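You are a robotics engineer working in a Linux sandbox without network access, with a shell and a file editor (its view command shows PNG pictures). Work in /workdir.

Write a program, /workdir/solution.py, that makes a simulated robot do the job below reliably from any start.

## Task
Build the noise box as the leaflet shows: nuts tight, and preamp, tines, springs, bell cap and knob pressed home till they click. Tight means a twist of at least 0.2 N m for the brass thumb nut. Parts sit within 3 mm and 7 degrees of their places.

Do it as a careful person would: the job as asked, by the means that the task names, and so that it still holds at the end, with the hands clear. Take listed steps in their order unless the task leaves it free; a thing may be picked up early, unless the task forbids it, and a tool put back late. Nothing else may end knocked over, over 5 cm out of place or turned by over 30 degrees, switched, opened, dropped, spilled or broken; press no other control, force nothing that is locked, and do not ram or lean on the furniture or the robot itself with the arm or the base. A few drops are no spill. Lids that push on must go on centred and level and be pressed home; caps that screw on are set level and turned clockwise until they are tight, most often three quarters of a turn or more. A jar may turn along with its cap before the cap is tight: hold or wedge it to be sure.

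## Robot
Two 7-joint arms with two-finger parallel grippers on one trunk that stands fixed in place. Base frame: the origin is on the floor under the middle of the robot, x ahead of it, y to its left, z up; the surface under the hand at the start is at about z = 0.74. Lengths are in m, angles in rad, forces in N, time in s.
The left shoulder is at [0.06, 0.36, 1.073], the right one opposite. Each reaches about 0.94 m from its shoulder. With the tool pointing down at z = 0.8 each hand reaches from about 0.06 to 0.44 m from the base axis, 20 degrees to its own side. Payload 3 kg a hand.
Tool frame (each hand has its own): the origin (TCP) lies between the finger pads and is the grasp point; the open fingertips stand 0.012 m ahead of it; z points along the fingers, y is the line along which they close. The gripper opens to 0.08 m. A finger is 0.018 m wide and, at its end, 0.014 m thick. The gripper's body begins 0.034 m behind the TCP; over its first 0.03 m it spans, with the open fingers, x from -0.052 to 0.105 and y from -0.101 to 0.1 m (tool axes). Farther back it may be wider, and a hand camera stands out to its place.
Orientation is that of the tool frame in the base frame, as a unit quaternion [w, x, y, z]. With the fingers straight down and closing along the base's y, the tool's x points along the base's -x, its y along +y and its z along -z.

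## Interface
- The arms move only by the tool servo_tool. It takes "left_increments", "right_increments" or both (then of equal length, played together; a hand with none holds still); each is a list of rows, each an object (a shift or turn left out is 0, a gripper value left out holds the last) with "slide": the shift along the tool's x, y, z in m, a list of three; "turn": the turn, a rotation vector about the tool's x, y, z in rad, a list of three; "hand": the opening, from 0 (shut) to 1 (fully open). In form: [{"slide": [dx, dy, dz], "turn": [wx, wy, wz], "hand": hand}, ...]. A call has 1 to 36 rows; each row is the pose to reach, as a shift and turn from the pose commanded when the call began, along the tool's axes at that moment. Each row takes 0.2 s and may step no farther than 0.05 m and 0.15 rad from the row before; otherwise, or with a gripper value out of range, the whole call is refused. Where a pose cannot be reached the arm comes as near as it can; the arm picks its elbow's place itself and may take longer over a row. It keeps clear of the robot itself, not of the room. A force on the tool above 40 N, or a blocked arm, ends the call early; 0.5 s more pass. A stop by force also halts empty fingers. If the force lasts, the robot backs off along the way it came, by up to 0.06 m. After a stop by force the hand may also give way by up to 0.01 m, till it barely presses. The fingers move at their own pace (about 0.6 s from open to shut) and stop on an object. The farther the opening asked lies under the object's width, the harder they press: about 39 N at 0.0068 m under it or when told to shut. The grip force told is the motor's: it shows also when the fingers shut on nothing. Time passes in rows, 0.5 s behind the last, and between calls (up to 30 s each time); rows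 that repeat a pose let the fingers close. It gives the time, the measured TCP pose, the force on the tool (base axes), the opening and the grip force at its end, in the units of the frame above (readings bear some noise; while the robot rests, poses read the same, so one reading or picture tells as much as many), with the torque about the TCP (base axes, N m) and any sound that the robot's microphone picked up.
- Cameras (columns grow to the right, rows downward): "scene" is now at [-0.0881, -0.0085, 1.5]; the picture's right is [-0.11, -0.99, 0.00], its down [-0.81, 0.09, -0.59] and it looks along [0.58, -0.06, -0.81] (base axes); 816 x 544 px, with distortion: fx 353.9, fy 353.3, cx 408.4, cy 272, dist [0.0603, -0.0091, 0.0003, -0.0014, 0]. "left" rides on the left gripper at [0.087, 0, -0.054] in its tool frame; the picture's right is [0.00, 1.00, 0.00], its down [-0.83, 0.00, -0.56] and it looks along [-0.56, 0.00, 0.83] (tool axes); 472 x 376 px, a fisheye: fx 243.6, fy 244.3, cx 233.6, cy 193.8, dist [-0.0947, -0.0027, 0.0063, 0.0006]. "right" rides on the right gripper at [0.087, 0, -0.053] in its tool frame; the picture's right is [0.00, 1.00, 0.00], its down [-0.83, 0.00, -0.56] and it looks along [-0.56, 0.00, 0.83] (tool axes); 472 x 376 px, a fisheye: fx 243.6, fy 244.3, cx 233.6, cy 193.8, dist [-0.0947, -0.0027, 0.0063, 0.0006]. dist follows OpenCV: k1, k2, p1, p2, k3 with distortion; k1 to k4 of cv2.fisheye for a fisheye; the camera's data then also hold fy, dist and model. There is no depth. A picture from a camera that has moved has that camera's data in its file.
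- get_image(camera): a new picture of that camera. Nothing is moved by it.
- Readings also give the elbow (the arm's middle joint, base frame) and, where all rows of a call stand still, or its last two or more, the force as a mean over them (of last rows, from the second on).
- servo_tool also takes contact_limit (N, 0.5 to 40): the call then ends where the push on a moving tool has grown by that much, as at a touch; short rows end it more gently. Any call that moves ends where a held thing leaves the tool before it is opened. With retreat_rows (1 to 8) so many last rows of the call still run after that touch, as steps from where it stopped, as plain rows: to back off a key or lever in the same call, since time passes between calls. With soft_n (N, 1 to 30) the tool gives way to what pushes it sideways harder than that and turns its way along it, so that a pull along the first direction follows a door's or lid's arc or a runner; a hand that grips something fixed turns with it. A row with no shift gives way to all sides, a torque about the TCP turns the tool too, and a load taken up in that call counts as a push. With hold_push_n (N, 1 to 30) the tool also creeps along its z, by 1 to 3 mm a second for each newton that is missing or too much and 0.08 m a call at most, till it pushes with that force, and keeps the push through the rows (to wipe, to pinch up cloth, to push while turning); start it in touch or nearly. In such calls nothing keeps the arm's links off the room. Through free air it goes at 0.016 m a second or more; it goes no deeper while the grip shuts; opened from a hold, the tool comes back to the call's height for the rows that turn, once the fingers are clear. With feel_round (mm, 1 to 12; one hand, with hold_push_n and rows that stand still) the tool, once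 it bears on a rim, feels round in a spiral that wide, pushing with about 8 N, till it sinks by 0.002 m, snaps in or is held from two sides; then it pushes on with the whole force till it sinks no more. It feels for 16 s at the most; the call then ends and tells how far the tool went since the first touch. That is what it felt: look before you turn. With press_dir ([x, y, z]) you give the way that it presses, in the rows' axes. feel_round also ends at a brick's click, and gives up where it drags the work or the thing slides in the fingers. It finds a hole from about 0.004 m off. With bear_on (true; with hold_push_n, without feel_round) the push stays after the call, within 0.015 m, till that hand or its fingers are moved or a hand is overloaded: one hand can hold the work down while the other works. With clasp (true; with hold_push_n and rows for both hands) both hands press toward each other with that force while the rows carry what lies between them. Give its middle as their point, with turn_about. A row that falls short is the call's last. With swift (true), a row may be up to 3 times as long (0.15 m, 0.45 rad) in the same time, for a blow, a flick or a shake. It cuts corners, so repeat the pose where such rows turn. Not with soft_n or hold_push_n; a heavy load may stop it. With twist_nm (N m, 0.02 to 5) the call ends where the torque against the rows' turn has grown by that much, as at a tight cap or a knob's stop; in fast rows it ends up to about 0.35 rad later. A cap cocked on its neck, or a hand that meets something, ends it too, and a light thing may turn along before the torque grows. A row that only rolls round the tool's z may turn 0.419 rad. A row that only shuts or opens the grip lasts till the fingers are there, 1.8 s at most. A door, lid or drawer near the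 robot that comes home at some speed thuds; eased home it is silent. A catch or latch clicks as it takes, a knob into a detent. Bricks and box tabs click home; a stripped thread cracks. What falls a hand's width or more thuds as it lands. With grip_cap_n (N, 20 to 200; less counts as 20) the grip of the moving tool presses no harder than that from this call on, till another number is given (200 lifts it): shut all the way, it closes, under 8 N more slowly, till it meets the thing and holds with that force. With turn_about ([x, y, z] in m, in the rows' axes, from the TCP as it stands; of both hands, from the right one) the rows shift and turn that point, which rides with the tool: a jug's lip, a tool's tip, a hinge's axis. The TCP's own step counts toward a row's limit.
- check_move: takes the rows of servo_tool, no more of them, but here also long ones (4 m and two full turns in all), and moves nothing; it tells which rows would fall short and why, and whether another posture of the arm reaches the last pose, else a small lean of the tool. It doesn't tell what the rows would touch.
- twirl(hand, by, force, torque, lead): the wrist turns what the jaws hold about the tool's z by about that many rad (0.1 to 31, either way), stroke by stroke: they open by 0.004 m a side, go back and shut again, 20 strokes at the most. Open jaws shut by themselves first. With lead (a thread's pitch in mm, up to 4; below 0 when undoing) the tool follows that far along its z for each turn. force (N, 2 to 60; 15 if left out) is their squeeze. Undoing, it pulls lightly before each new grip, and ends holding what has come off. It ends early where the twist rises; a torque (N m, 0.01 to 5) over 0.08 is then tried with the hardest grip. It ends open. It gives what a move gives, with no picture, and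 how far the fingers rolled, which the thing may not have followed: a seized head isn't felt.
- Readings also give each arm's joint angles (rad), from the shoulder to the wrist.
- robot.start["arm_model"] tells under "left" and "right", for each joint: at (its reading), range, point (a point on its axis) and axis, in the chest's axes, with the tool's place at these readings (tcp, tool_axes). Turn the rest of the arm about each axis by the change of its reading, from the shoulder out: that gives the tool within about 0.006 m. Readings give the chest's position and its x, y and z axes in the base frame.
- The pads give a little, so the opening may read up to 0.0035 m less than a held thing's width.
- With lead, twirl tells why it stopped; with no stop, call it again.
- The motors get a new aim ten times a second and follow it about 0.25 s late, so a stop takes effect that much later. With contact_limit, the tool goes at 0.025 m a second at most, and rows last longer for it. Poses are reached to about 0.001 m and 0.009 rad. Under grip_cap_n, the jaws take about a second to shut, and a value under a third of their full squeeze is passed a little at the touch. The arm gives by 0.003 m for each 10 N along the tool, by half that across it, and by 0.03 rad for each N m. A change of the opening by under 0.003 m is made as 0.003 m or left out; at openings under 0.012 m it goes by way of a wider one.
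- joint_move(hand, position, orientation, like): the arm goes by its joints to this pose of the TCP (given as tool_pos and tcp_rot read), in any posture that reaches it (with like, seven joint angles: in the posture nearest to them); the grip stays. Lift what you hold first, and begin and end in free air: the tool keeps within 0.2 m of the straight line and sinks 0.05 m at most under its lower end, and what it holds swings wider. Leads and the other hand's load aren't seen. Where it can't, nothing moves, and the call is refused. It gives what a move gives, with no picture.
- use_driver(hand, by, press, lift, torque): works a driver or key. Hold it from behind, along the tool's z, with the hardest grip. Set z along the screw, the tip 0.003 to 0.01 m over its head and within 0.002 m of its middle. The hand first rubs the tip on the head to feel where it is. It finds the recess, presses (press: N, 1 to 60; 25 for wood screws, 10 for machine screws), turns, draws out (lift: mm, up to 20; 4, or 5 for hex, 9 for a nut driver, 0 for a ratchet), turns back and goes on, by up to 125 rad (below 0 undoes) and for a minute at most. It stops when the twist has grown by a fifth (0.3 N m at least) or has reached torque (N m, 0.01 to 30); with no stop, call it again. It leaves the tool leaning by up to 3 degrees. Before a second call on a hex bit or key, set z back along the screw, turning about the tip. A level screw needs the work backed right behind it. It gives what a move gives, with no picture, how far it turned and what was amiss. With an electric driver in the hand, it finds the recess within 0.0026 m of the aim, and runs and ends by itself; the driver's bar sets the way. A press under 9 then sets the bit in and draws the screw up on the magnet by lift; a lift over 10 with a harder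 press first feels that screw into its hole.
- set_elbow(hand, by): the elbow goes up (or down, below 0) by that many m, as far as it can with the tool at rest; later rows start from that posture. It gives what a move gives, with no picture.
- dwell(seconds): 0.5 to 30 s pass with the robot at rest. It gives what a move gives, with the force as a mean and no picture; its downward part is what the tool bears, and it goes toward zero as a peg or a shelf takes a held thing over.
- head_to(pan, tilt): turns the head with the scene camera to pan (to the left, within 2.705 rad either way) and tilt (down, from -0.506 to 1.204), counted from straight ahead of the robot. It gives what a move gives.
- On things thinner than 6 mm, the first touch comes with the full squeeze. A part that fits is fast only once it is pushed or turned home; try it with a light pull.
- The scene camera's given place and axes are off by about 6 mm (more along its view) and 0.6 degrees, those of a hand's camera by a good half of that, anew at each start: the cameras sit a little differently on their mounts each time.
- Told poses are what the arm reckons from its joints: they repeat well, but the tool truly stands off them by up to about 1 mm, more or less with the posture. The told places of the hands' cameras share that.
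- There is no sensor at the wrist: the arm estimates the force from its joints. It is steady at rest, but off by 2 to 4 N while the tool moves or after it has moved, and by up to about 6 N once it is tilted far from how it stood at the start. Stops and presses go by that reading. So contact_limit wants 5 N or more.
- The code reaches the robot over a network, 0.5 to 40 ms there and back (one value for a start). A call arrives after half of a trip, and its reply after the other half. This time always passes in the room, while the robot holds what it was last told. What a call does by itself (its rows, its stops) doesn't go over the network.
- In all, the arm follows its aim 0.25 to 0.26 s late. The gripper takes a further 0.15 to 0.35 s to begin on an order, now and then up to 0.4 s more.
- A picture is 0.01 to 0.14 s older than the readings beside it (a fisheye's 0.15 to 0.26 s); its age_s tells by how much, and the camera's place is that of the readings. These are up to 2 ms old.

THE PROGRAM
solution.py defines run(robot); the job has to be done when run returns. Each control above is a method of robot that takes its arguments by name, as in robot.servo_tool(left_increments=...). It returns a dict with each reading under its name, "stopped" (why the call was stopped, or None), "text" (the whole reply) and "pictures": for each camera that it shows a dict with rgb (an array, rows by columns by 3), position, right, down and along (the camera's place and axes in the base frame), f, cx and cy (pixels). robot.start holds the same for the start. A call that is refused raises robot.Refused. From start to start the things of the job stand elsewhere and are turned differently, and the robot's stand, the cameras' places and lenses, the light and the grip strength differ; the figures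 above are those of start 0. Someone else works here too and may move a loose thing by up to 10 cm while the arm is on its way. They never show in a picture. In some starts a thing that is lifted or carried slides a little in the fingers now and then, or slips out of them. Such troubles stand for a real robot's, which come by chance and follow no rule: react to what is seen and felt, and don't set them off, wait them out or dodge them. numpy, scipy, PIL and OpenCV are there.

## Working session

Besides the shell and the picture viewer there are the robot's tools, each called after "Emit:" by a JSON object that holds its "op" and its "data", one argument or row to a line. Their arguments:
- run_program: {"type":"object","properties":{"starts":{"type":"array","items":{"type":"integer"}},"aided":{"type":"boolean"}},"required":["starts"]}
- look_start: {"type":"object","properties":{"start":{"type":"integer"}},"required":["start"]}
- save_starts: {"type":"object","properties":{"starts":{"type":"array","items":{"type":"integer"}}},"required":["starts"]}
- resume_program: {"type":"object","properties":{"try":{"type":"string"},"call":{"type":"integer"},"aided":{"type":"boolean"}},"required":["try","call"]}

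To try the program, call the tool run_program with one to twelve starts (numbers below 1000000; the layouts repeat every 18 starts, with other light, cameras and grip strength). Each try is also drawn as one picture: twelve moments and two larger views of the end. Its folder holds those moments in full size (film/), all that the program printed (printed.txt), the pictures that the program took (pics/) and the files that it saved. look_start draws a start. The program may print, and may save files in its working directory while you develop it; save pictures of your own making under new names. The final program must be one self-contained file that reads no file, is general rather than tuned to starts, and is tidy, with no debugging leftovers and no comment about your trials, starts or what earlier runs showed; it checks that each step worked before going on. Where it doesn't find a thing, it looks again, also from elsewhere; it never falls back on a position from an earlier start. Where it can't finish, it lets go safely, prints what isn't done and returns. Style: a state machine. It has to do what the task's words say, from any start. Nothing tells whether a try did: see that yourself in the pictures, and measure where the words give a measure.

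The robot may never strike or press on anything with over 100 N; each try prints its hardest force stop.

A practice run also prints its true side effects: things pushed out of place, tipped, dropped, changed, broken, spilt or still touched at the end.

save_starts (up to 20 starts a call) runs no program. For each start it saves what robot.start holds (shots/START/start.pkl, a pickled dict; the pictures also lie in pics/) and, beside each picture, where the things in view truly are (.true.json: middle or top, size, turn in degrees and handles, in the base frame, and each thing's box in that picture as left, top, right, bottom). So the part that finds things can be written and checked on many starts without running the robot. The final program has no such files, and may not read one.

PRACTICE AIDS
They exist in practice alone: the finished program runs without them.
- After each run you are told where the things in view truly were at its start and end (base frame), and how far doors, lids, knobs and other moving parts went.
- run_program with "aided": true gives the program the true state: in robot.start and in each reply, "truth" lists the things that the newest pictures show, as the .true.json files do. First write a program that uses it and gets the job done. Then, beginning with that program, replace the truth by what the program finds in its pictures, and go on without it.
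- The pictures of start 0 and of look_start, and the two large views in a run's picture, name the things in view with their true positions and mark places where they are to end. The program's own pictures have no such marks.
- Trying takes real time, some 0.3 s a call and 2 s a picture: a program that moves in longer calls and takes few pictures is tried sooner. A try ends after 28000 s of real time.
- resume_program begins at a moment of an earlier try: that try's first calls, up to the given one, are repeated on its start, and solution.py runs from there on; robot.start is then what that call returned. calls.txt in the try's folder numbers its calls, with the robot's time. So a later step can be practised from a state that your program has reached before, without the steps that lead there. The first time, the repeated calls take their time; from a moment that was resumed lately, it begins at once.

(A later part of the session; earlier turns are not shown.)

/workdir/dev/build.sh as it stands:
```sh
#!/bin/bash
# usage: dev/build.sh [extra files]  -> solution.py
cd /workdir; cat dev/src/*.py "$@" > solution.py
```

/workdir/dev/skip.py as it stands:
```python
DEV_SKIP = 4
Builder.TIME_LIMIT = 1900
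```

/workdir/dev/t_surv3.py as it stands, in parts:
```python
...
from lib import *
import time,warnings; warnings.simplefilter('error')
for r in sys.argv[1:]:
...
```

```bash
cd /workdir; cat dev/src/20_shapes.py dev/src/50_terrain.py dev/src/52_kinds.py
```

```text
# --------------------------------------------------------------------------------------- shapes

COMPASS = np.array([[math.cos(angle), math.sin(angle), rise]
                    for angle in np.arange(0.1, math.tau, math.tau / 16) for rise in (-3, -0.2, 0.2, 3)])


@dataclass
class Solid:
    """An upright box or cylinder in a shape's frame. Its sizes are given in millimetres."""

    half: tuple
    low: float
    high: float
    at: tuple = (0, 0)
    round: bool = False

    def __post_init__(self):
        self.centre = MM * np.array([*self.at, (self.low + self.high) / 2])
        self.size = MM * np.array([*self.half, (self.high - self.low) / 2])

    def depth(self, points):
        """How deep the points lie inside; negative outside."""
        off = np.abs(points - self.centre)
        if self.round:
            return np.minimum(self.size[0] - np.hypot(off[..., 0], off[..., 1]),
                              self.size[2] - off[..., 2])
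        return (self.size - off).min(-1)

    def rim(self, step):
        """Points round the upright faces, and the outward direction at each."""
        if self.round:
            angle = np.linspace(0, math.tau, max(10, round(math.tau * self.size[0] / step)), False)
            out = np.stack([np.cos(angle), np.sin(angle), 0 * angle], 1)
            return self.centre * [1, 1, 0] + self.size[0] * out, out
        points, normals = [], []
        for out in (X, Y, -X, -Y):
            side = np.cross(Z, out)
            length = abs(side @ self.size)
            count = max(3, round(2 * length / step))
            run = np.linspace(-length, length, 2 * count + 1)[1::2]
            points.append(self.centre * [1, 1, 0] + out * self.size + np.outer(run, side))
            normals.append(np.tile(out, (count, 1)))
        return np.vstack(points), np.vstack(normals)

    def skin(self, step):
        x, y, z = grid(span(-self.size[0], self.size[0], step),
                       span(-self.size[1], self.size[1], step), [-self.size[2], self.size[2]])
        ends = np.stack([x, y, z], 1) + self.centre
        rim = self.rim(step)[0]
        walls = [rim + z * Z for z in span(self.low * MM, self.high * MM, step)]
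        return np.vstack([ends[self.depth(ends) > -1e-6]] + walls)


def cylinder(radius, low, high, at=(0, 0)):
    return Solid((radius, radius), low, high, at, True)


class Shape:
    """Solids for clearance and sight, and sample points on the edges that show in pictures."""

    def __init__(self, solids, step, colours=(), coarse=False):
        self.solids, self.step, self.colours = solids, step * MM, colours
        self.hull = np.vstack([solid.skin(4 * MM) for solid in solids])
        self.cloud = self.hull if coarse else np.vstack([solid.skin(1.4 * MM) for solid in solids])
        self.centre = (self.cloud.min(0) + self.cloud.max(0)) / 2
        self.radius = gap(self.cloud, self.centre).max()
        self.tips = self.hull[np.unique((self.hull @ COMPASS.T).argmax(0))]
        self.sharp, self.limbs = np.zeros((0, 17)), np.zeros((0, 6))

    def add(self, *columns):
        """Edge samples: point, tangent, way out, the two faces that meet, colour and shade."""
        count = len(columns[0])
        block = np.hstack([np.broadcast_to(np.atleast_1d(c), (count, np.atleast_1d(c).shape[-1]))
                           for c in columns])
        self.sharp = np.vstack([self.sharp, block])

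    def outline(self, solid, colour=-1, top=True, bottom=True, step=None, chamfer=0.0):
        """Adds the edges and limbs of a solid, which may have a chamfer round its foot."""
        step = step * MM if step else self.step
        rim, out = solid.rim(step)
        for shown, height, face in ((top, solid.high, Z), (bottom, solid.low + chamfer, -Z)):
            if shown:
                self.add(rim + height * MM * Z, np.cross(Z, out), out + face, out, face, colour, 0)
        heights = span(solid.low * MM, solid.high * MM, step / 2)[1:-1:2]
        for height in heights:
            if solid.round:
                limbs = [[*solid.centre[:2], height, solid.size[0], side, colour] for side in (-1, 1)]
                self.limbs = np.vstack([self.limbs, limbs])
            else:
                out = np.array([X + Y, X - Y, Y - X, -X - Y])
                corners = solid.centre * [1, 1, 0] + out * solid.size + height * Z
                self.add(corners, Z, out, out * X, out * Y, colour, 0)
        return self

    def mark(self, solid, shade=0, face=Z, colour=-1, step=None):
        """Adds the rim of a hole or patch; shade is 1 if it is lighter inside and -1 if darker."""
        rim, out = solid.rim(step * MM if step else self.step)
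        self.add(rim + solid.high * MM * Z, np.cross(Z, out), out, face, face, colour, shade)
        return self

    def sketch(self):
        """A copy with only some of the painted edge samples, for quick comparisons."""
        sketch = copy.copy(self)
        sharp, limbs = self.sharp[self.sharp[:, 15] >= 0], self.limbs[self.limbs[:, 5] >= 0]
        stride = 1 + 2 * ((len(sharp) + len(limbs)) // 150)
        sketch.sharp, sketch.limbs = sharp[::stride], limbs[::stride]
        return sketch

    def edges(self, eye):
        """For each eye: points, ways across the edges, which show, and which are outline."""
        point, tangent, out, first, second = (self.sharp[:, k:k + 3] for k in range(0, 15, 3))
        sight = unit(eye[:, None] - point)
        facing = [dot(sight, face) > 0.03 for face in (first, second)]
        across = unit(np.cross(tangent, sight))
        across *= np.sign(dot(across, out))[..., None]
        centre, radius, side = self.limbs[:, :3], self.limbs[:, 3:4], self.limbs[:, 4:5]
        toward = (eye[:, None] - centre) * [1, 1, 0]
        cosine = np.minimum(radius / (gap(toward, 0)[..., None] + 1e-9), 1)
        toward = unit(toward)
        aside = cosine * toward + side * np.sqrt(1 - cosine ** 2) * np.cross(Z, toward)
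        seen = cosine[..., 0] < 0.5
        return (np.concatenate([point + 0 * sight, centre + radius * aside], 1),
                np.concatenate([across, aside], 1),
                np.concatenate([facing[0] | facing[1], seen], 1),
                np.concatenate([(facing[0] ^ facing[1]) | (self.sharp[:, 16] != 0), seen], 1))

    @property
    def paints(self):
        return np.concatenate([self.sharp[:, 15], self.limbs[:, 5]]).astype(int)

    @property
    def shades(self):
        return np.concatenate([self.sharp[:, 16], 0 * self.limbs[:, 5]])

    def depth(self, points):
        return np.max([solid.depth(points) for solid in self.solids], 0)


@dataclass(eq=False)
class Body:
    shape: Shape
    pose: np.ndarray
    kind: object = None

    @property
    def centre(self):
        return apply(self.pose, self.shape.centre[None])[0]

    @property
    def frame(self):
        return self.pose @ shift(self.shape.centre)


STUDS = [(-103, -53), (-103, 53), (103, -53), (103, 53)]
PEGS = [(-48, 48), (0, 48), (48, 48)]
HOLES = [(-65 + 26 * k, 10) for k in range(6)]
POST, SHAFT = (-42, -38), (48, -40)
PREAMP_FRAME, PUCK_FRAME, BATTERY_FRAME = (-58, 0), (0, 8), (58, 14)
FLOOR, RIM, DECK = 10.0, 40.0, 45.0
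TINES = {"red": 115, "orange": 105, "yellow": 95, "green": 85, "blue": 75, "purple": 65}


def case_shape():
    """The case: x to the right, y away from the robot, z up from its underside."""
    outside = Solid((118, 68), 0, RIM)
    frames = [(Solid((18.4, 25.3), FLOOR, 15, PREAMP_FRAME), Solid((15.6, 22.7), FLOOR, 15, PREAMP_FRAME)),
              (cylinder(22.4, FLOOR, 15, PUCK_FRAME), cylinder(18.6, FLOOR, 15, PUCK_FRAME)),
              (Solid((29.1, 16.4), FLOOR, 15, BATTERY_FRAME), Solid((26.1, 13.7), FLOOR, 15, BATTERY_FRAME))]
    pins = [cylinder(2.8, RIM, 62, at) for at in STUDS] + [cylinder(2.9, 46, 56, SHAFT)]
    walls = [Solid((118, 4), 0, RIM, (0, y)) for y in (-64, 64)]
    walls += [Solid((4, 68), 0, RIM, (x, 0)) for x in (-114, 114)]
    walls += [Solid((7.5, 7.5), 0, RIM, at) for at in STUDS]
    shape = Shape([Solid((118, 68), 0, FLOOR), cylinder(11, FLOOR, 38, SHAFT), cylinder(4.7, 38, 46, SHAFT)]
                  + walls + pins + [outer for outer, _ in frames], 12, ("walnut",))
    shape.outline(outside, 0)
    for outer, inner in frames:
        shape.mark(outer, 1, step=7).mark(inner, -1, step=7)
    for pin in pins:
        shape.outline(pin, bottom=False, step=3)
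    return shape


def board_shape():
    """The soundboard in the axes of the case, z up from its top face."""
    plate, bridge = Solid((118, 68), -5, 0), Solid((80, 9), 0, 18, (0, 10))
    post = [cylinder(6, 0, 24, POST), cylinder(2.8, 24, 37, POST)]
    pegs = [cylinder(3, 1.5, 11.5, at) for at in PEGS]
    washers = [cylinder(9.5, 0, 1.5, at) for at in PEGS]
    shape = Shape([plate, bridge] + post + pegs + washers, 12, ("wood", "walnut"))
    shape.outline(plate, 0, bottom=False).outline(bridge, 1, step=9)
    shape.outline(post[0], step=5).outline(post[1], bottom=False, step=4)
    for washer in washers:
        shape.mark(washer, step=5)
    for x, y in HOLES:
        shape.mark(cylinder(2.9, 0, 18, (x, y)), -1).mark(cylinder(4.8, -1, 0, (x, -5.5)))
    return shape


def nut_shape():
    disc, boss = cylinder(12.3, 4, 14), cylinder(8, 0, 4)
    shape = Shape([disc, boss], 2.5, ("brass",)).outline(disc, 0, chamfer=0.6).outline(boss, top=False, step=3)
    return shape.mark(cylinder(3.1, 0, 14), -1).mark(cylinder(3.1, -1, 0), -1, -Z)


def plain_shape(radius, height, colour):
    """A knob or cap: closed on top, with a bore underneath."""
    body = cylinder(radius, 0, height)
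    shape = Shape([body], radius / 5, (colour,)).outline(body, 0).mark(cylinder(3, -1, 0), -1, -Z)
    return shape.mark(body, 1, colour=0) if colour == "white" else shape


def bell_shape():
    body = cylinder(23.9, 0, 18)
    return Shape([body], 4, ("copper",)).outline(body, 0).mark(cylinder(3.4, 0, 18), -1, step=1.5)


def puck_shape():
    body = cylinder(17.7, 0, 24)
    shape = Shape([body], 3.5, ("teal",)).outline(body, 0, chamfer=1.0)
    return shape.mark(cylinder(14.8, 0, 24), step=5).mark(cylinder(9.3, 0, 24), 1)


def battery_shape():
    body = Solid((23.8, 13), 0, 17)
    shape = Shape([body], 4, ("black", "yellow")).outline(body, 0, chamfer=0.9)
    return shape.mark(Solid((21.3, 7.3), 0, 17, (-0.7, 0)), 1, colour=1)


def preamp_shape():
    body = Solid((15, 22), 0, 19)
    return Shape([body], 4, ("green",)).outline(body, 0, chamfer=1.1)


def spring_shape():
    base, coil = cylinder(9.85, 0, 13.5), cylinder(8.4, 13.5, 58.7)
    shape = Shape([base, coil], 2.5, ("black", "steel"))
    return shape.outline(base, 0).outline(coil, 1, bottom=False, step=4)


def tine_shape(colour):
    foot, collar, rod = cylinder(2.3, 0, 15), cylinder(7.3, 15, 40), cylinder(2.3, 40, TINES[colour])
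    shape = Shape([foot, collar, rod], 2.5, (colour, "brass")).outline(collar, 0)
    return shape.outline(rod, 1, bottom=False, step=5).outline(foot, top=False, bottom=False, step=4)


def mat_shape():
    body = Solid((400, 160), -9, 0)
    return Shape([body], 25, ("mat",), coarse=True).outline(body, 0, bottom=False)


def leaflet_shape():
    """The sheet, y up along it from its foot and z out of its face, with its darkest drawing."""
    sheet = Solid((212, 152), -3, 0, (0, 152))
    shape = Shape([sheet, Solid((212, 4), 0, 12, (0, 0))], 16, ("paper", "wood"), coarse=True)
    return shape.outline(sheet, 0, bottom=False).mark(Solid((60, 34), -1, 0, (100, 47)), -1, colour=1, step=9)

# -------------------------------------------------------------------------------------- terrain

TABLE, MAT_THICKNESS = 0.74, 9 * MM


class Terrain:
    """A height map of the bench and of the bodies on it, widened by margins on demand."""

    CELL, COARSE, CORNER, SIZE = 2 * MM, 4, (-0.1, -1.0), (640, 920)

    def __init__(self, height):
        self.height, self.widened = height, {0: height}

    @classmethod
    def bench(cls, mat, explored):
        """The table round the mat, with room for all that is not yet explored, and walls."""
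        ahead, left = (cls.CORNER[k] + (np.arange(cls.SIZE[k]) + 0.5) * cls.CELL - mat[k, 3] for k in (0, 1))
        x, y = (ahead[:, None] * mat[0, k] + left * mat[1, k] for k in (0, 1))
        height = mat[2, 3] - MAT_THICKNESS * ((np.abs(x) > 0.4) | (np.abs(y) > 0.16))
        if not explored:
            height += (np.abs(x) < 0.6) * np.maximum(0.13 * (y > -0.2), np.minimum(2.2 * (y - 0.2), 0.28))
        return cls((height + 2.0 * ((x > 0.62) | (y > 0.5))).astype(np.float32))

    def plus(self, clouds):
        height = self.height.copy()
        for cloud in clouds:
            cloud = cloud[np.argsort(cloud[:, 2])]
            cell = self.cells(cloud)
            height[cell] = np.maximum(height[cell], cloud[:, 2])
        return Terrain(height)

    def cells(self, points, step=1):
        return tuple(np.clip(((points[..., k] - self.CORNER[k]) / self.CELL).astype(int), 0, self.SIZE[k] - 1) // step
                     for k in (0, 1))

    def above(self, points, margin):
        """Heights of the points over the highest thing within margin millimetres of each."""
        step = self.COARSE if margin > 12 else 1
        if margin not in self.widened:
            height = self.height.reshape(self.SIZE[0] // step, step, -1, step).max((1, 3))
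            reach = round(margin * MM / self.CELL / step)
            disc = np.hypot(*(np.indices((2 * reach + 1,) * 2) - reach)) < reach + 0.45
            self.widened[margin] = cv2.dilate(height, disc.astype(np.uint8))
        return points[..., 2] - self.widened[margin][self.cells(points, step)]

    def in_sight(self, eyes, target, start):
        """Whether nothing stands between each eye and the target, from start away from it."""
        steps = np.arange(start, start + 0.14, 3 * MM)
        rays = target + unit(eyes - target)[:, None] * steps[:, None]
        return self.above(rays, 4).min(1) > 0

    def under_balls(self, centres):
        """The gaps that balls of the size of the arm's links leave."""
        return np.minimum.reduce([self.above(centres, margin) - height * MM
                                  for margin, height in ((40, 75), (64, 63), (72, 39))])

    def crowding(self, tools, closed, opened):
        """How hemmed in the hand is at each pose as its fingers move; infinite where it collides."""
        cost = np.where(tools[:, 2, 2] < -0.5, 0.0, np.inf)
        fingers = np.vstack([solid.skin(7 * MM) for solid in finger_solids(closed, opened)])
        tests = ((fingers[fingers[:, 2] > 0.011], [(2, 2, np.inf)]), (PALM_POINTS[::11], [(4, 4, np.inf)]),
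                 (fingers, [(2, 2, np.inf), (4, 3, 0.4), (6, 3.5, 0.25), (10, 3.5, 0.1)]),
                 (PALM_POINTS, [(4, 4, np.inf), (8, 7, 0.5), (12, 12, 0.25), (24, 12, 0.1)]))
        for points, limits in tests:
            free = np.flatnonzero(cost < np.inf)
            for batch in np.array_split(free, 1 + len(free) * len(points) // 50000):
                placed = apply(tools[batch].astype(np.float32), points.astype(np.float32))
                for margin, height, penalty in reversed(limits):
                    near = self.above(placed, margin).min(1, initial=1) < height * MM
                    batch, placed = batch[near], placed[near]
                    cost[batch] += penalty
        return cost


def finger_solids(closed, opened):
    """The room that the fingers take as they move between two openings, in the tool frame."""
    solids = []
    for half, inset, thickness, low, high in ((9, 0, 14, -8, 12), (10, 3, 21, -20, -13), (10, 3, 27, -32, -21)):
        near, far = closed / 2 / MM + inset, opened / 2 / MM + thickness
        solids += [Solid((half, (far - near) / 2), low, high, (0, side * (far + near) / 2)) for side in (-1, 1)]
    return solids


PALM = [Solid((22, 101), -44, -34), Solid((32, 101), -100, -46), Solid((14, 21), -80, -47, (-38, 0)),
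        Solid((19, 14), -80, -56, (49, 0)), Solid((21, 24), -90, -45, (89, 0)), cylinder(52, -150, -100)]
PALM_POINTS = np.vstack([solid.skin(step * MM) for solid, step in zip(PALM, (10, 14, 10, 10, 10, 22))])
HAND_HULL = np.vstack([solid.skin(24 * MM) for solid in (
    Solid((32, 101), -100, -34), Solid((81, 24), -90, -45, (29, 0)), Solid((9, 48), -20, 12))])


# ---------------------------------------------------------------------------------------- parts

@dataclass
class Hold:
    """Where the pads may press, in millimetres: across a width along y, and between two heights.

    That holds in each of the frames, with the tool swung about y by up to sway degrees.
    """

    width: float
    low: float
    high: float
    frames: tuple = (np.eye(4),)
    sway: int = 180


@dataclass(eq=False)
class Kind:
    """A kind of thing: its shape, how to spot it, how it tends to lie and how to hold it.

    A sign is a patch of some paints, size wide and seen at some height over the ground; it marks
    the point that lies height up the thing's axis. The thing leans by up to lean degrees, and is
    stable up to tipping degrees. Standing, it is raised over the ground within a range. Its twin is
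    a pose that looks alike.
    """

    name: str
    shape: Shape
    signs: list
    height: float
    size: float
    holds: tuple = ()
    count: int = 1
    lean: float = 50.0
    tipping: float = 28.0
    raised: tuple = (0, 0)
    round: bool = True
    tumbles: bool = True
    twin: np.ndarray = None
    lettering: tuple = None


def mirrored(axis, height=0.0):
    return along(Z, height * MM) @ turn(axis, math.pi) @ along(Z, -height * MM)


CROSSWISE, LENGTHWISE = (tuple(turn(Z, np.array([yaw, yaw + 180]) * DEG)) for yaw in (0, 90))
BY_THE_BRIDGE = Hold(18, 2, 18, tuple(along(Y, 10 * MM) @ CROSSWISE), 30)
END_TO_END = Hold(59, -8, 8, tuple(along(Z, 29.5 * MM) @ turn(X, 90 * DEG) @ CROSSWISE), 0)
CASE = Kind("case", case_shape(), [("walnut", 30)], 25, 150, lean=0, round=False, tumbles=False, twin=mirrored(Z))
BOARD = Kind("soundboard", board_shape(), [("wood", "walnut", 10)], 0, 190, (BY_THE_BRIDGE,),
             lean=12, tipping=3, raised=(0, 9), round=False, tumbles=False, twin=mirrored(Z))
BELL = Kind("bell", bell_shape(), [("copper", 10)], 12, 44, (Hold(47.8, 0, 16),), lean=35)
PREAMP = Kind("preamp", preamp_shape(), [("green", 10)], 12, 36,
              (Hold(44, 0, 19, CROSSWISE), Hold(30, 0, 19, LENGTHWISE)), round=False, twin=mirrored(Z),
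              lettering=([("PRE", -9, 8.8, 1.6, 8.4), ("AMP", -10, 10, -8.3, -1.6)], 1))
PUCK = Kind("microphone puck", puck_shape(), [("teal", 10)], 14, 44, (Hold(36, 0, 23),))
BATTERY = Kind("battery", battery_shape(), [("black", "yellow", 10)], 12, 44,
               (Hold(26, 0, 17, CROSSWISE), Hold(49, 0, 17, LENGTHWISE)), round=False, twin=mirrored(Z),
               lettering=([("Ionbury", -18.5, 6, -3.3, 3.2), ("9 V", 8.5, 18.6, -1.8, 3.2)], -1))
TINE = [Kind(f"{colour} tine", tine_shape(colour), [(colour, 30)], 28, 16, (Hold(5, length - 24, length),),
             lean=0, tipping=-1, raised=(3, 3)) for colour, length in TINES.items()]
NUT = Kind("thumb nut", nut_shape(), [("brass", 10)], 9, 24, (Hold(25, 4, 14),), 4, lean=65, twin=mirrored(X, 9))
KNOB = Kind("knob", plain_shape(12, 17, "black"), [("black", 10)], 10, 24, (Hold(24, 0, 15),), twin=mirrored(X, 8.5))
SPRING = Kind("spring", spring_shape(), [("black", 10), ("steel", 30)], 7, 19, (Hold(17.4, 30, 59), END_TO_END), 3, lean=0, tipping=3)
CAP = Kind("bell cap", plain_shape(8, 14, "white"), [("white", 10)], 8, 16, (Hold(16, 0, 12),), twin=mirrored(X, 7))
LOOSE = [BOARD, BELL, PREAMP, PUCK, BATTERY, *TINE, NUT, KNOB, SPRING, CAP]
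MAT, LEAFLET = mat_shape(), leaflet_shape()
```

```bash
cd /workdir; cat dev/src/55_survey.py; cat dev/src/42_search.py dev/src/40_fit.py
```

```text
# ---------------------------------------------------------------------------------------- world

SURE, PLAUSIBLE = 1.6, 1.15


class Chart:
    """Views laid onto the table round a frame, to spot things by their colours."""

    CELL = 2.5 * MM

    def __init__(self, views, frame, x, y, ground=None):
        across, away = np.meshgrid(np.arange(*x, self.CELL), np.arange(*y, self.CELL))
        self.points, self.views, self.sheets = apply(frame, np.dstack([across, away, 0 * away])), views, {}
        if ground is not None:
            self.points[..., 2] -= ground.above(self.points, 0)

    def lay(self, height):
        """Each view with its pixels and their weights, at that height over the chart."""
        if height not in self.sheets:
            points, self.sheets[height] = self.points + height * Z, []
            for view in self.views:
                pixels, eye = view.project(points).astype(np.float32), place(view.pose)
                weight = sample(view.mask, pixels) * (eye[2] - points[..., 2]) ** 5 / gap(points, eye) ** 7
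                self.sheets[height].append((view, pixels, weight.astype(np.float32)))
        return self.sheets[height]

    def likeness(self, paint, height, known=()):
        """A paint's likeness, averaged over the views, leaving out the known bodies."""
        total, weights = 0.0, 1e-3
        for view, pixels, weight in self.lay(height):
            match = likeness(view.image, paint)
            for body in known:
                tips = body.shape.tips - body.shape.centre
                outline = view.project(apply(body.frame, tips + 2.5 * MM * unit(tips)))
                cv2.fillConvexPoly(match, cv2.convexHull(outline.round().astype(np.int32)), 0)
            total, weights = total + weight * sample(match, pixels), weights + weight
        return total / weights

    def spot(self, kind, known, count):
        """Where a kind's signs show most strongly."""
        seeds = []
        for *paints, height in kind.signs:
            strength = 1.0
            for paint in paints:
                match = self.likeness(paint, height * MM, known)
                narrow, wide = (cv2.GaussianBlur(match, (0, 0), k * kind.size * MM / self.CELL) for k in (0.28, 0.8))
                patch = cv2.morphologyEx(narrow, cv2.MORPH_TOPHAT, np.ones((kind.size, kind.size), np.uint8))
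                strength = strength * np.minimum(narrow - wide, patch).clip(0) ** (1 / len(paints))
            for rank in range(count):
                if strength.max() > 0.03:
                    peak = self.points[np.unravel_index(strength.argmax(), strength.shape)]
                    seeds.append((rank, peak + kind.height * MM * Z))
                    strength[gap(self.points, peak) < kind.size * MM] = 0
        return [seed for _, seed in sorted(seeds, key=lambda pair: pair[0])]

    def mat(self):
        """The pose of the mat, x to the right and y away, or None if too little of it shows."""
        blue = cv2.morphologyEx((self.likeness("mat", 0.0) > 0.4).astype(np.uint8), cv2.MORPH_OPEN, np.ones((7, 7)))
        _, labels, stats, _ = cv2.connectedComponentsWithStats(blue)
        patches = 1 + np.flatnonzero(stats[1:, cv2.CC_STAT_AREA] * self.CELL ** 2 > 0.01)
        points = self.points[np.isin(labels, patches)]
        if len(points) * self.CELL ** 2 < 0.08:
            return None
        middle, (length, width), angle = cv2.minAreaRect(points[:, :2].astype(np.float32))
        angle = (angle + 90 * (width > length)) % 180 - 180
        return shift([*middle, points[0, 2]]) @ turn(Z, angle * DEG) if max(length, width) > 0.7 else None


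def best_views(point, views, bodies, count=3):
    """The views that show a point from nearby and with nothing in between."""
    clear = [view for view in views if view.shows(point[None])[0]
             and not any(hidden(point[None], place(view.pose), body, 0)[0] for body in bodies)]
    return sorted(clear, key=lambda view: gap(place(view.pose), point))[:count]


class Finder:
    """Finds how a thing of some kind lies on the ground."""

    def __init__(self, kind, ground, views, others=()):
        self.kind, self.shape, self.ground, self.views, self.others = kind, kind.shape, ground, views, others

    def footing(self, poses):
        """How high each pose floats over where it would rest, and whether the ground is flat there."""
        tips = apply(poses, self.shape.tips)
        clearance = self.ground.above(tips, 0)
        low, high = MM * np.multiply.outer(self.kind.raised, tilt(poses) < 45 * DEG)
        lowest = clearance.min(-1)
        flat = np.ptp(tips[..., 2] - self.ground.above(tips, 4), axis=-1) + np.ptp(tips[..., 2] - clearance, axis=-1)
        return lowest - np.clip(lowest, low, high), (flat < 2 * MM) & (high == low)

    def oddness(self, poses):
        afloat, flat = self.footing(poses)
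        slant = np.abs((tilt(poses) + math.pi / 4) % (math.pi / 2) - math.pi / 4) * flat
        return (0.4 * np.clip((np.abs(afloat) - MM) / (8 * MM), 0, 1) + 0.3 * np.minimum(slant / (15 * DEG), 1)
                + 0.1 * (tilt(poses) > 125 * DEG))

    def guesses(self, seed, scatter, count=1000):
        """Random poses on the ground with the sign near the seed: level, leaning or tumbled."""
        way = DICE.integers(0, 9 if self.kind.tumbles else 4, count) // 2
        lean = np.select([way == 0, way == 1, way == 4], [0, self.kind.lean * DEG * DICE.random(count), math.pi],
                         math.pi / 2 + DICE.normal(0, 8 * DEG, count))
        first, second = DICE.uniform(0, math.tau, (2, count))
        second = np.where(way > 1, second - second % (math.pi / 2), second)
        poses = shift(seed + DICE.normal(0, scatter, (count, 3))) @ turn(Z, first) @ turn(X, lean) @ turn(Z, second)
        poses = poses @ along(Z, -self.kind.height * MM)
        return along(Z, -self.footing(poses)[0]) @ poses

    def likely_poses(self, seed):
        width = 2.0 * MM + 0.05 * self.shape.radius
        spin = width / self.shape.radius / DEG
        sway = min(spin, self.kind.lean + 90 * self.kind.tumbles)
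        freedom = leeway([width / MM, width / MM, min(width / MM, 2.5)], [sway, sway, spin]) * 0.8
        return climb(self.shape, self.guesses(seed, 1.2 * width), self.views, width, freedom,
                     shift(self.shape.centre), self.oddness)[:2]

    def locate(self, seed, hints=()):
        """The likeliest body with its sign near the seed, and how convincing it is."""
        best, merit = None, -np.inf
        for _ in range(3):
            poses = [*self.likely_poses(seed), *hints]
            if self.kind.twin is not None:
                poses += [guess @ self.kind.twin for guess in poses]
            best, merit = max([(best, merit)] + [self.judge(guess) for guess in poses], key=lambda pair: pair[1])
            if not 0.9 < merit < SURE:
                break
            seed, hints = place(best.pose @ along(Z, self.kind.height * MM)), ()
        if self.kind.lettering and upright_print(best, self.views, *self.kind.lettering) < 0:
            best.pose = best.pose @ self.kind.twin
        return best, merit

    def judge(self, guess):
        """Fits a body closely, level if it may well stand so, and tells how convincing it is."""
        free = self.fit(guess, leeway(3, 5))
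        if tilt(free[0].pose) > 40 * DEG or self.kind is BOARD:
            return free
        level = shift(free[0].centre) @ turn(Z, heading(free[0].pose)) @ shift(-self.shape.centre)
        level = self.fit(along(Z, -self.footing(level)[0]) @ level, leeway([3, 3, 0.5], [0.1, 0.1, 5]))
        return level if level[1] + 0.12 > free[1] or tilt(free[0].pose) < 3 * DEG else free

    def fit(self, guess, spread):
        body = Body(self.shape, guess, self.kind)
        share, poses = refine(body, self.views, spread, others=self.others), body.pose[None]
        return body, share + (resemblance(self.shape.sketch(), poses, self.views, 1.5 * MM) - self.oddness(poses))[0]


class World:
    """What is known of the bench and of the things on it."""

    def __init__(self, mat):
        self.mat, self.bench = mat, Terrain.bench(mat, explored=False)
        self.case, self.leaflet = Body(CASE.shape, mat, CASE), None
        self.clutter, self.loose, self.fitted = [], [], []

    @property
    def assembly(self):
        return [self.case, *self.fitted]

    @property
    def host(self):
        """The part of the box that shows best."""
        return next((body for body in self.fitted if body.kind is BOARD), self.case)

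    @property
    def bodies(self):
        return self.assembly + self.loose

    def bodies_but(self, body):
        return [other for other in self.bodies if other is not body]

    def ground(self):
        """What loose things may lie on."""
        return self.bench.plus(apply(body.pose, body.shape.cloud) for body in self.assembly)

    def terrain(self, without=None):
        """All that is in the way."""
        bodies = [body for body in [self.leaflet, *self.bodies] if body not in (None, without)]
        return self.bench.plus([apply(body.pose, body.shape.cloud) for body in bodies] + self.clutter)

    def chart(self, views, ground=None):
        return Chart(views, self.mat, (-0.58, 0.58), (-0.188, 0.29), ground)

    def find_box(self, views, count=2500):
        """Finds the box anew, wherever it stands on the mat."""
        host = self.host
        spots = apply(self.mat, DICE.uniform([-0.25, -0.12, 0], [0.25, 0.12, 0], (count, 3)))
        spots[:, 2] = host.pose[2, 3]
        poses = shift(spots) @ turn(Z, heading(host.pose) + DICE.uniform(-30, 30, count) * DEG)
        for width in (12, 4):
            freedom = leeway([width, width, 2], [0, 0, width / 3])
            poses = climb(host.shape, poses, views, width * MM, freedom, np.eye(4))
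        self.move_box(shift([*poses[0, :2, 3], host.pose[2, 3]]) @ turn(Z, heading(poses[0])))

    def move_box(self, host_pose):
        change = host_pose @ inverse(self.host.pose)
        for body in self.assembly:
            body.pose = change @ body.pose

    def explore(self, views):
        """Measures the mat, the leaflet, the loose things and the rack and battens."""
        level = along(Z, self.case.pose[2, 3] - self.mat[2, 3]) @ self.mat
        seen = Chart(views, level, (-0.5, 0.5), (-0.24, 0.24)).mat()
        mat = Body(MAT, level if seen is None else seen)
        refine(mat, views, leeway([5, 5, 0.1], [0.02, 0.02, 1]), others=[self.case], reaches=(4, 3, 2, 1.5))
        self.mat, self.bench = mat.pose, Terrain.bench(mat.pose, explored=True)
        self.find_leaflet(views)
        self.find(LOOSE, views, self.bench, [self.case])
        chart = Chart(views, self.mat, (-0.395, 0.395), (-0.155, 0.155))
        wood = (chart.likeness("wood", 12 * MM, self.bodies) > 0.3).astype(np.uint8)
        points = chart.points[cv2.morphologyEx(wood, cv2.MORPH_OPEN, np.ones((2, 2))) > 0]
        self.clutter.append(points + 18 * MM * Z)

    def find_leaflet(self, views):
        lean, count, found = turn(X, 60 * DEG), 1500, []
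        views = best_views(place(self.mat @ along(Y, 0.22)), views, [], 4)
        for _ in range(4):
            feet = DICE.uniform([-0.12, 0.2, -MAT_THICKNESS], [0.12, 0.38, -MAT_THICKNESS], (count, 3))
            poses = self.mat @ shift(feet) @ turn(Z, DICE.uniform(-25, 25, count) * DEG) @ lean
            found.append(climb(LEAFLET, poses, views, 9 * MM, leeway([14, 8, 0], [0, 0, 2.5]), inverse(lean))[0])
        merits = resemblance(LEAFLET, np.array(found), views, 4 * MM)
        self.leaflet = Body(LEAFLET, found[merits.argmax()])

    def track(self, views, carried=()):
        """Follows the box, which may slide, with all that it bears; returns the share that was found."""
        host = self.host
        seen, others = Body(host.shape, host.pose), [*self.bodies_but(host), *carried]
        share = refine(seen, views, leeway([4, 4, 0.1], [0.02, 0.02, 2]), None, others, (7, 5, 3, 2, 1.5, 1.5))
        if share > 0.3:
            self.move_box(seen.pose)
        if host is not self.case:
            refine(self.case, views, leeway([0.4, 0.4, 0.02], [0.02, 0.02, 0.15]), None, [host, *others], (2, 1.5))
        return share

    def review(self, part, views):
        """Measures a part's neighbours anew, and looks for those that have gone or come."""
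        ground = self.ground()
        for body in self.loose[:]:
            near = best_views(body.centre, views, self.bodies_but(body))
            if body is not part and len(near) > 1 and gap(body.centre, part.centre) < 0.1 + body.shape.radius:
                seen, merit = Finder(body.kind, ground, near, self.bodies_but(body)).judge(body.pose)
                if merit > PLAUSIBLE:
                    body.pose = seen.pose
                elif merit < 0.8:
                    self.loose.remove(body)
                    self.find([body.kind], views, ground, self.assembly)

    def lookalikes(self):
        """The fitted parts that a loose one might be taken for."""
        return [body for body in self.fitted if body.kind is not BOARD]

    def footprint(self, board):
        """Room for the battens that the soundboard may have hidden."""
        points = apply(board.pose, board.shape.hull)
        return points * [1, 1, 0] + (self.mat[2, 3] + 9 * MM) * Z

    def missing(self, kind):
        return kind.count - sum(body.kind is kind for body in self.bodies)

    def find(self, kinds, views, ground, ignored):
        """Adds the missing things of some kinds that the views show, apart from ignored bodies."""
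        chart, doubtful = self.chart(views, ground), []

        def accept(body):
            if self.missing(body.kind) and not any(overlap(body, other) for other in self.loose + ignored):
                self.loose.append(body)

        for kind in kinds:
            known = [self.leaflet, *self.loose, *ignored]
            for seed in chart.spot(kind, known, self.missing(kind) + 5):
                near = best_views(seed, views, self.bodies)
                if near and self.missing(kind):
                    body, merit = Finder(kind, ground, near, self.bodies).locate(seed)
                    if merit > SURE:
                        accept(body)
                    elif merit > PLAUSIBLE:
                        doubtful.append((merit, body))
        for _, body in sorted(doubtful, key=lambda pair: -pair[0]):
            accept(body)


def overlap(body, other):
    return max(b.shape.depth(apply(inverse(b.pose), apply(a.pose, a.shape.hull))).max()
               for a, b in ((body, other), (other, body))) > 2.4 * MM or gap(body.centre, other.centre) < 12 * MM


def calibrate(case, views):
    """Fits a camera's mount together with the case, taking in one view after the other."""
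    for count in range(2, len(views)):
        refine(case, views[:count], leeway([10, 10, 0.1], [0.02, 0.02, 3]), reaches=(9, 6, 4), calibrate=True)
    return refine(case, views, leeway([5, 5, 0.3], [0.02, 0.02, 2]), reaches=(7, 5, 4, 3, 2, 1.5), calibrate=True)


def fit_in_hand(part, view, touching):
    """Measures how a part sits in the fingers: it may have swung, and slid down or, if touching, aside."""
    closing = unit(view.tool[:3, 1] * [1, 1, 0])
    frame = pose(np.stack([np.cross(closing, Z), closing, Z], 1), place(view.tool @ along(Z, 5 * MM)))
    slide, swing = grid(span(-12, 12, 1.5) * MM, span(-16, 16, 2) * DEG)
    poses = frame @ along(X if touching else Z, slide) @ turn(Y, swing) @ inverse(frame) @ part.pose
    moved = Body(part.shape, poses[resemblance(part.shape.sketch(), poses, [view], 1.5 * MM).argmax()])
    shifts, sway = [2, 1, 0.15] if touching else [0.8, 1, 0.8], 0.3 if tilt(part.pose) < 2 * DEG else 2
    firm = refine(part, [view], leeway(shifts, [0.3, sway, 0.5]), frame, reaches=(5, 4, 3, 2, 1.5, 1.5))
    slipped = refine(moved, [view], leeway(shifts, [0.3, 2, 0.5]), frame, reaches=(4, 3, 2, 1.5, 1.5))
    if slipped > firm + 0.2:
        part.pose = moved.pose
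    return firm, slipped

def resemblance(shape, poses, views, width):
    """How well each pose explains the views, from contrast and colour on both sides of its edges."""
    total, count, paints = 0.0, 1e-6, shape.paints + 1
    for view in views:
        relative = (inverse(view.pose) @ poses).astype(np.float32)
        points, across, shown, outline = shape.edges(place(inverse(relative)).astype(np.float32))
        blur = 0.4 * width * view.focal[0] / np.median(gap(apply(relative, shape.centre[None]), 0))
        sides = np.concatenate([points - width * across, points + width * across], 1)
        image, planes = view.layers(view.pixels(apply(relative, sides)), shape.colours, blur)
        (inner, outer), (inside, outside) = np.split(image, 2, 1), np.split(planes, 2, 1)
        contrast = gap(inner, outer)
        paint = (inside - 0.7 * outside)[:, np.arange(len(paints)), paints]
        weight = shown * np.where(outline, 1.0, 0.4)
        seen = weight * inside[..., 0] * outside[..., 0]
        total += (seen * (contrast / (contrast + 35) + outline * paint)).sum(1)
        count += np.maximum(seen.sum(1), 0.6 * weight.sum(1))
    return total / count


def climb(shape, poses, views, width, freedom, middle, oddness=lambda poses: 0.0):
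    """Improves the likeliest of many poses by ever smaller random steps about middle; best first."""
    sketch = shape.sketch()
    merit = resemblance(sketch, poses, views, width) - oddness(poses)
    for keep, scale in ((24, 1.0), (16, 0.75), (10, 0.55), (6, 0.4), (4, 0.25)):
        poses = poses[np.argsort(-merit)[:keep]]
        steps = DICE.normal(size=(len(poses), 240 // keep, 6)) * freedom * scale
        steps *= DICE.random(steps.shape) < 0.6
        steps[:, 0] = 0
        trials = (poses[:, None] @ middle @ displacement(steps) @ inverse(middle)).reshape(-1, 4, 4)
        merit = resemblance(sketch, trials, views, max(width * scale, 1.3 * MM)) - oddness(trials)
        best = merit.reshape(len(poses), -1).argmax(1) + np.arange(len(poses)) * steps.shape[1]
        poses, merit = trials[best], merit[best]
    return poses[np.argsort(-merit)]


def upright_print(body, views, lines, shade):
    """How much better the lettering on a body's top reads as it is than turned half round."""
    sheet, top = np.zeros((96, 176), np.float32), body.shape.cloud[:, 2].max()
    for text, left, right, low, high in lines:
        ink = cv2.putText(np.zeros((90, 600), np.uint8), text, (10, 60), cv2.FONT_HERSHEY_SIMPLEX, 1.5, 255, 7)
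        x, y, w, h = cv2.boundingRect(ink)
        box = sheet[round(48 - 4 * high):round(48 - 4 * low), round(88 + 4 * left):round(88 + 4 * right)]
        box[:] = cv2.resize(ink[y:y + h, x:x + w], box.shape[::-1], interpolation=cv2.INTER_AREA)
    sheet = cv2.GaussianBlur(sheet, (0, 0), 2.5)
    pattern = shade * (sheet - sheet[::-1, ::-1]).ravel()
    y, x = grid(47.5 - np.arange(96), np.arange(176) - 87.5)
    points = apply(body.pose, np.stack([x * MM / 4, y * MM / 4, top + 0 * x], 1))
    return sum(sample(view.image, view.project(points)[None])[0, :, 0] @ pattern / np.abs(pattern).sum()
               for view in views if view.shows(points[pattern != 0]).all())

# -------------------------------------------------------------------------------------- fitting

def leeway(shifts, turns):
    """Standard deviations of a pose, from millimetres and degrees."""
    return np.concatenate([MM * np.ones(3) * shifts, DEG * np.ones(3) * turns])


def hidden(points, eye, body, depth):
    """Which points lie behind the body, as seen from the eye."""
    sight = unit(eye - points)
    nearest = ((body.centre - points) * sight).sum(1)
    near = gap(points + np.maximum(nearest, 0)[:, None] * sight, body.centre) < body.shape.radius + 2 * MM
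    steps = np.arange(-1, 1, 1.5 * MM / body.shape.radius) * body.shape.radius
    steps = np.maximum(nearest[near, None] + steps, 1.5 * MM)
    rays = points[near, None] + sight[near, None] * steps[..., None]
    near[near] = body.shape.depth(apply(inverse(body.pose), rays)).max(1) > depth
    return near


def edge_samples(body, view, others):
    """The edge samples that a view shows: points, ways across and shades in the body's frame."""
    eye = place(view.pose)
    points, across, shown, _ = (a[0] for a in body.shape.edges(apply(inverse(body.pose), eye[None])))
    seen = apply(body.pose, points)
    shown &= view.shows(seen)
    for blocker in [body] + [other for other in others if other is not body]:
        shown[shown] = ~hidden(seen[shown], eye, blocker, 0.3 * MM if blocker is body else -1.2 * MM)
    return points[shown], across[shown], body.shape.shades[shown]


def find_edges(view, pixels, normals, shades, reach):
    """How far along each normal the picture has an edge, and how clear it is from 0 to 1."""
    offsets = np.arange(-reach - 1.25, reach + 1.3, 0.5)
    line = pixels[:, None] + normals[:, None] * offsets[:, None]
    beside = normals[:, None, ::-1] * [1, -1]
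    profile = sum(sample(view.image, line + side * beside, cv2.INTER_CUBIC) for side in (-0.9, 0, 0.9)) / 3
    change = profile[:, :-3] - profile[:, 3:]
    strength = np.where(shades[:, None] == 0, gap(change, 0), shades[:, None] * change.sum(-1) / 1.7)
    before, here, after = strength[:, :-2], strength[:, 1:-1], strength[:, 2:]
    offsets = offsets[1:-4] + 0.75
    merit = np.where((here >= before) & (here >= after), np.sqrt(np.maximum(here, 0)), 0)
    best = np.arange(len(pixels)), (merit * np.exp(-0.6 * (offsets / reach) ** 2)).argmax(1)
    fine = 0.25 * (before - after)[best] / np.minimum((before - 2 * here + after)[best], -1e-3)
    return offsets[best[1]] + np.clip(fine, -0.5, 0.5), merit[best] ** 4 / (merit[best] ** 4 + 150)


def refine(body, views, spread, frame=None, others=(), reaches=(3, 2, 1.5, 1.5), calibrate=False):
    """Moves a body till its edges lie on those in the views; returns the share that was found.

    The body may stray from its pose by about spread, along and about the axes of frame. Each of
    several views has a little play; with calibrate their common mount is fitted as well.
    """
    frame = body.frame if frame is None else frame
    rest, mount = inverse(frame) @ body.pose, views[0].mount
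    cameras = [view.told if calibrate else view.pose for view in views]
    play = leeway(0.3, 0.1) if len(views) > 1 else leeway(0.001, 0.001)
    spread = np.array([spread, leeway(4, 0.25) if calibrate else leeway(0.001, 0.001)] + [play] * len(views))
    x, share = np.zeros_like(spread), 0.0
    x[1] = calibrate * mount.offset
    nudges = 1e-5 * np.vstack([np.zeros(12), np.eye(12)])
    for number, reach in enumerate(reaches):
        if number % 3 == 0:
            samples = [edge_samples(body, view, others) for view in views]
        rows = []
        for k, (view, camera, (points, across, shades)) in enumerate(zip(views, cameras, samples), 2):
            if len(points):
                eyes = camera @ displacement(x[1] + x[k] + nudges[:, 6:])
                relative = inverse(eyes) @ frame @ displacement(x[0] + nudges[:, :6]) @ rest
                pixels = view.pixels(apply(relative, points))
                normals = unit(view.pixels(apply(relative[0], points + 0.1 * MM * across)) - pixels[0])
                slopes = ((pixels[1:] - pixels[0]) * normals).sum(-1).T / 1e-5
                J = np.zeros((len(points), *x.shape))
                J[:, 0], J[:, 1], J[:, k] = slopes[:, :6], slopes[:, 6:], slopes[:, 6:]
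                rows.append((J.reshape(len(J), -1), *find_edges(view, pixels[0], normals, shades, reach)))
        if not rows:
            return 0.0
        J, miss, weight = (np.concatenate(column) for column in zip(*rows))
        stiffness, step = spread.ravel() ** -2.0, np.zeros(x.size)
        for _ in range(5):
            trust = 2 * weight / (1 + ((miss - J @ step) / (0.3 * reach)) ** 2) / max(1.0, reach / 2) ** 2
            step = np.linalg.solve(J.T * trust @ J + np.diag(stiffness), J.T * trust @ miss - stiffness * x.ravel())
        x += step.reshape(x.shape)
        share = np.sum(weight * (np.abs(miss - J @ step) < 0.8)) / max(len(miss), 25)
        body.pose = frame @ displacement(x[0]) @ rest
        if calibrate:
            mount.offset = x[1].copy()
    return share
```

```bash
cd /workdir; export OMP_NUM_THREADS=1 OPENBLAS_NUM_THREADS=1; sed -i "s/simplefilter('error')/simplefilter('error',RuntimeWarning)/" dev/t_surv3.py; dev/build.sh dev/log.py dev/skip.py; timeout 300 python dev/fake.py 200 2>&1 | tail -3; tail -3 /tmp/fake/log.txt
```

```text
left 0 skipped None troubles  cpu 47 mem 174
 849      0   VERIFY
 849      0   FINISH
 851      0 !! The noise box is built.
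```

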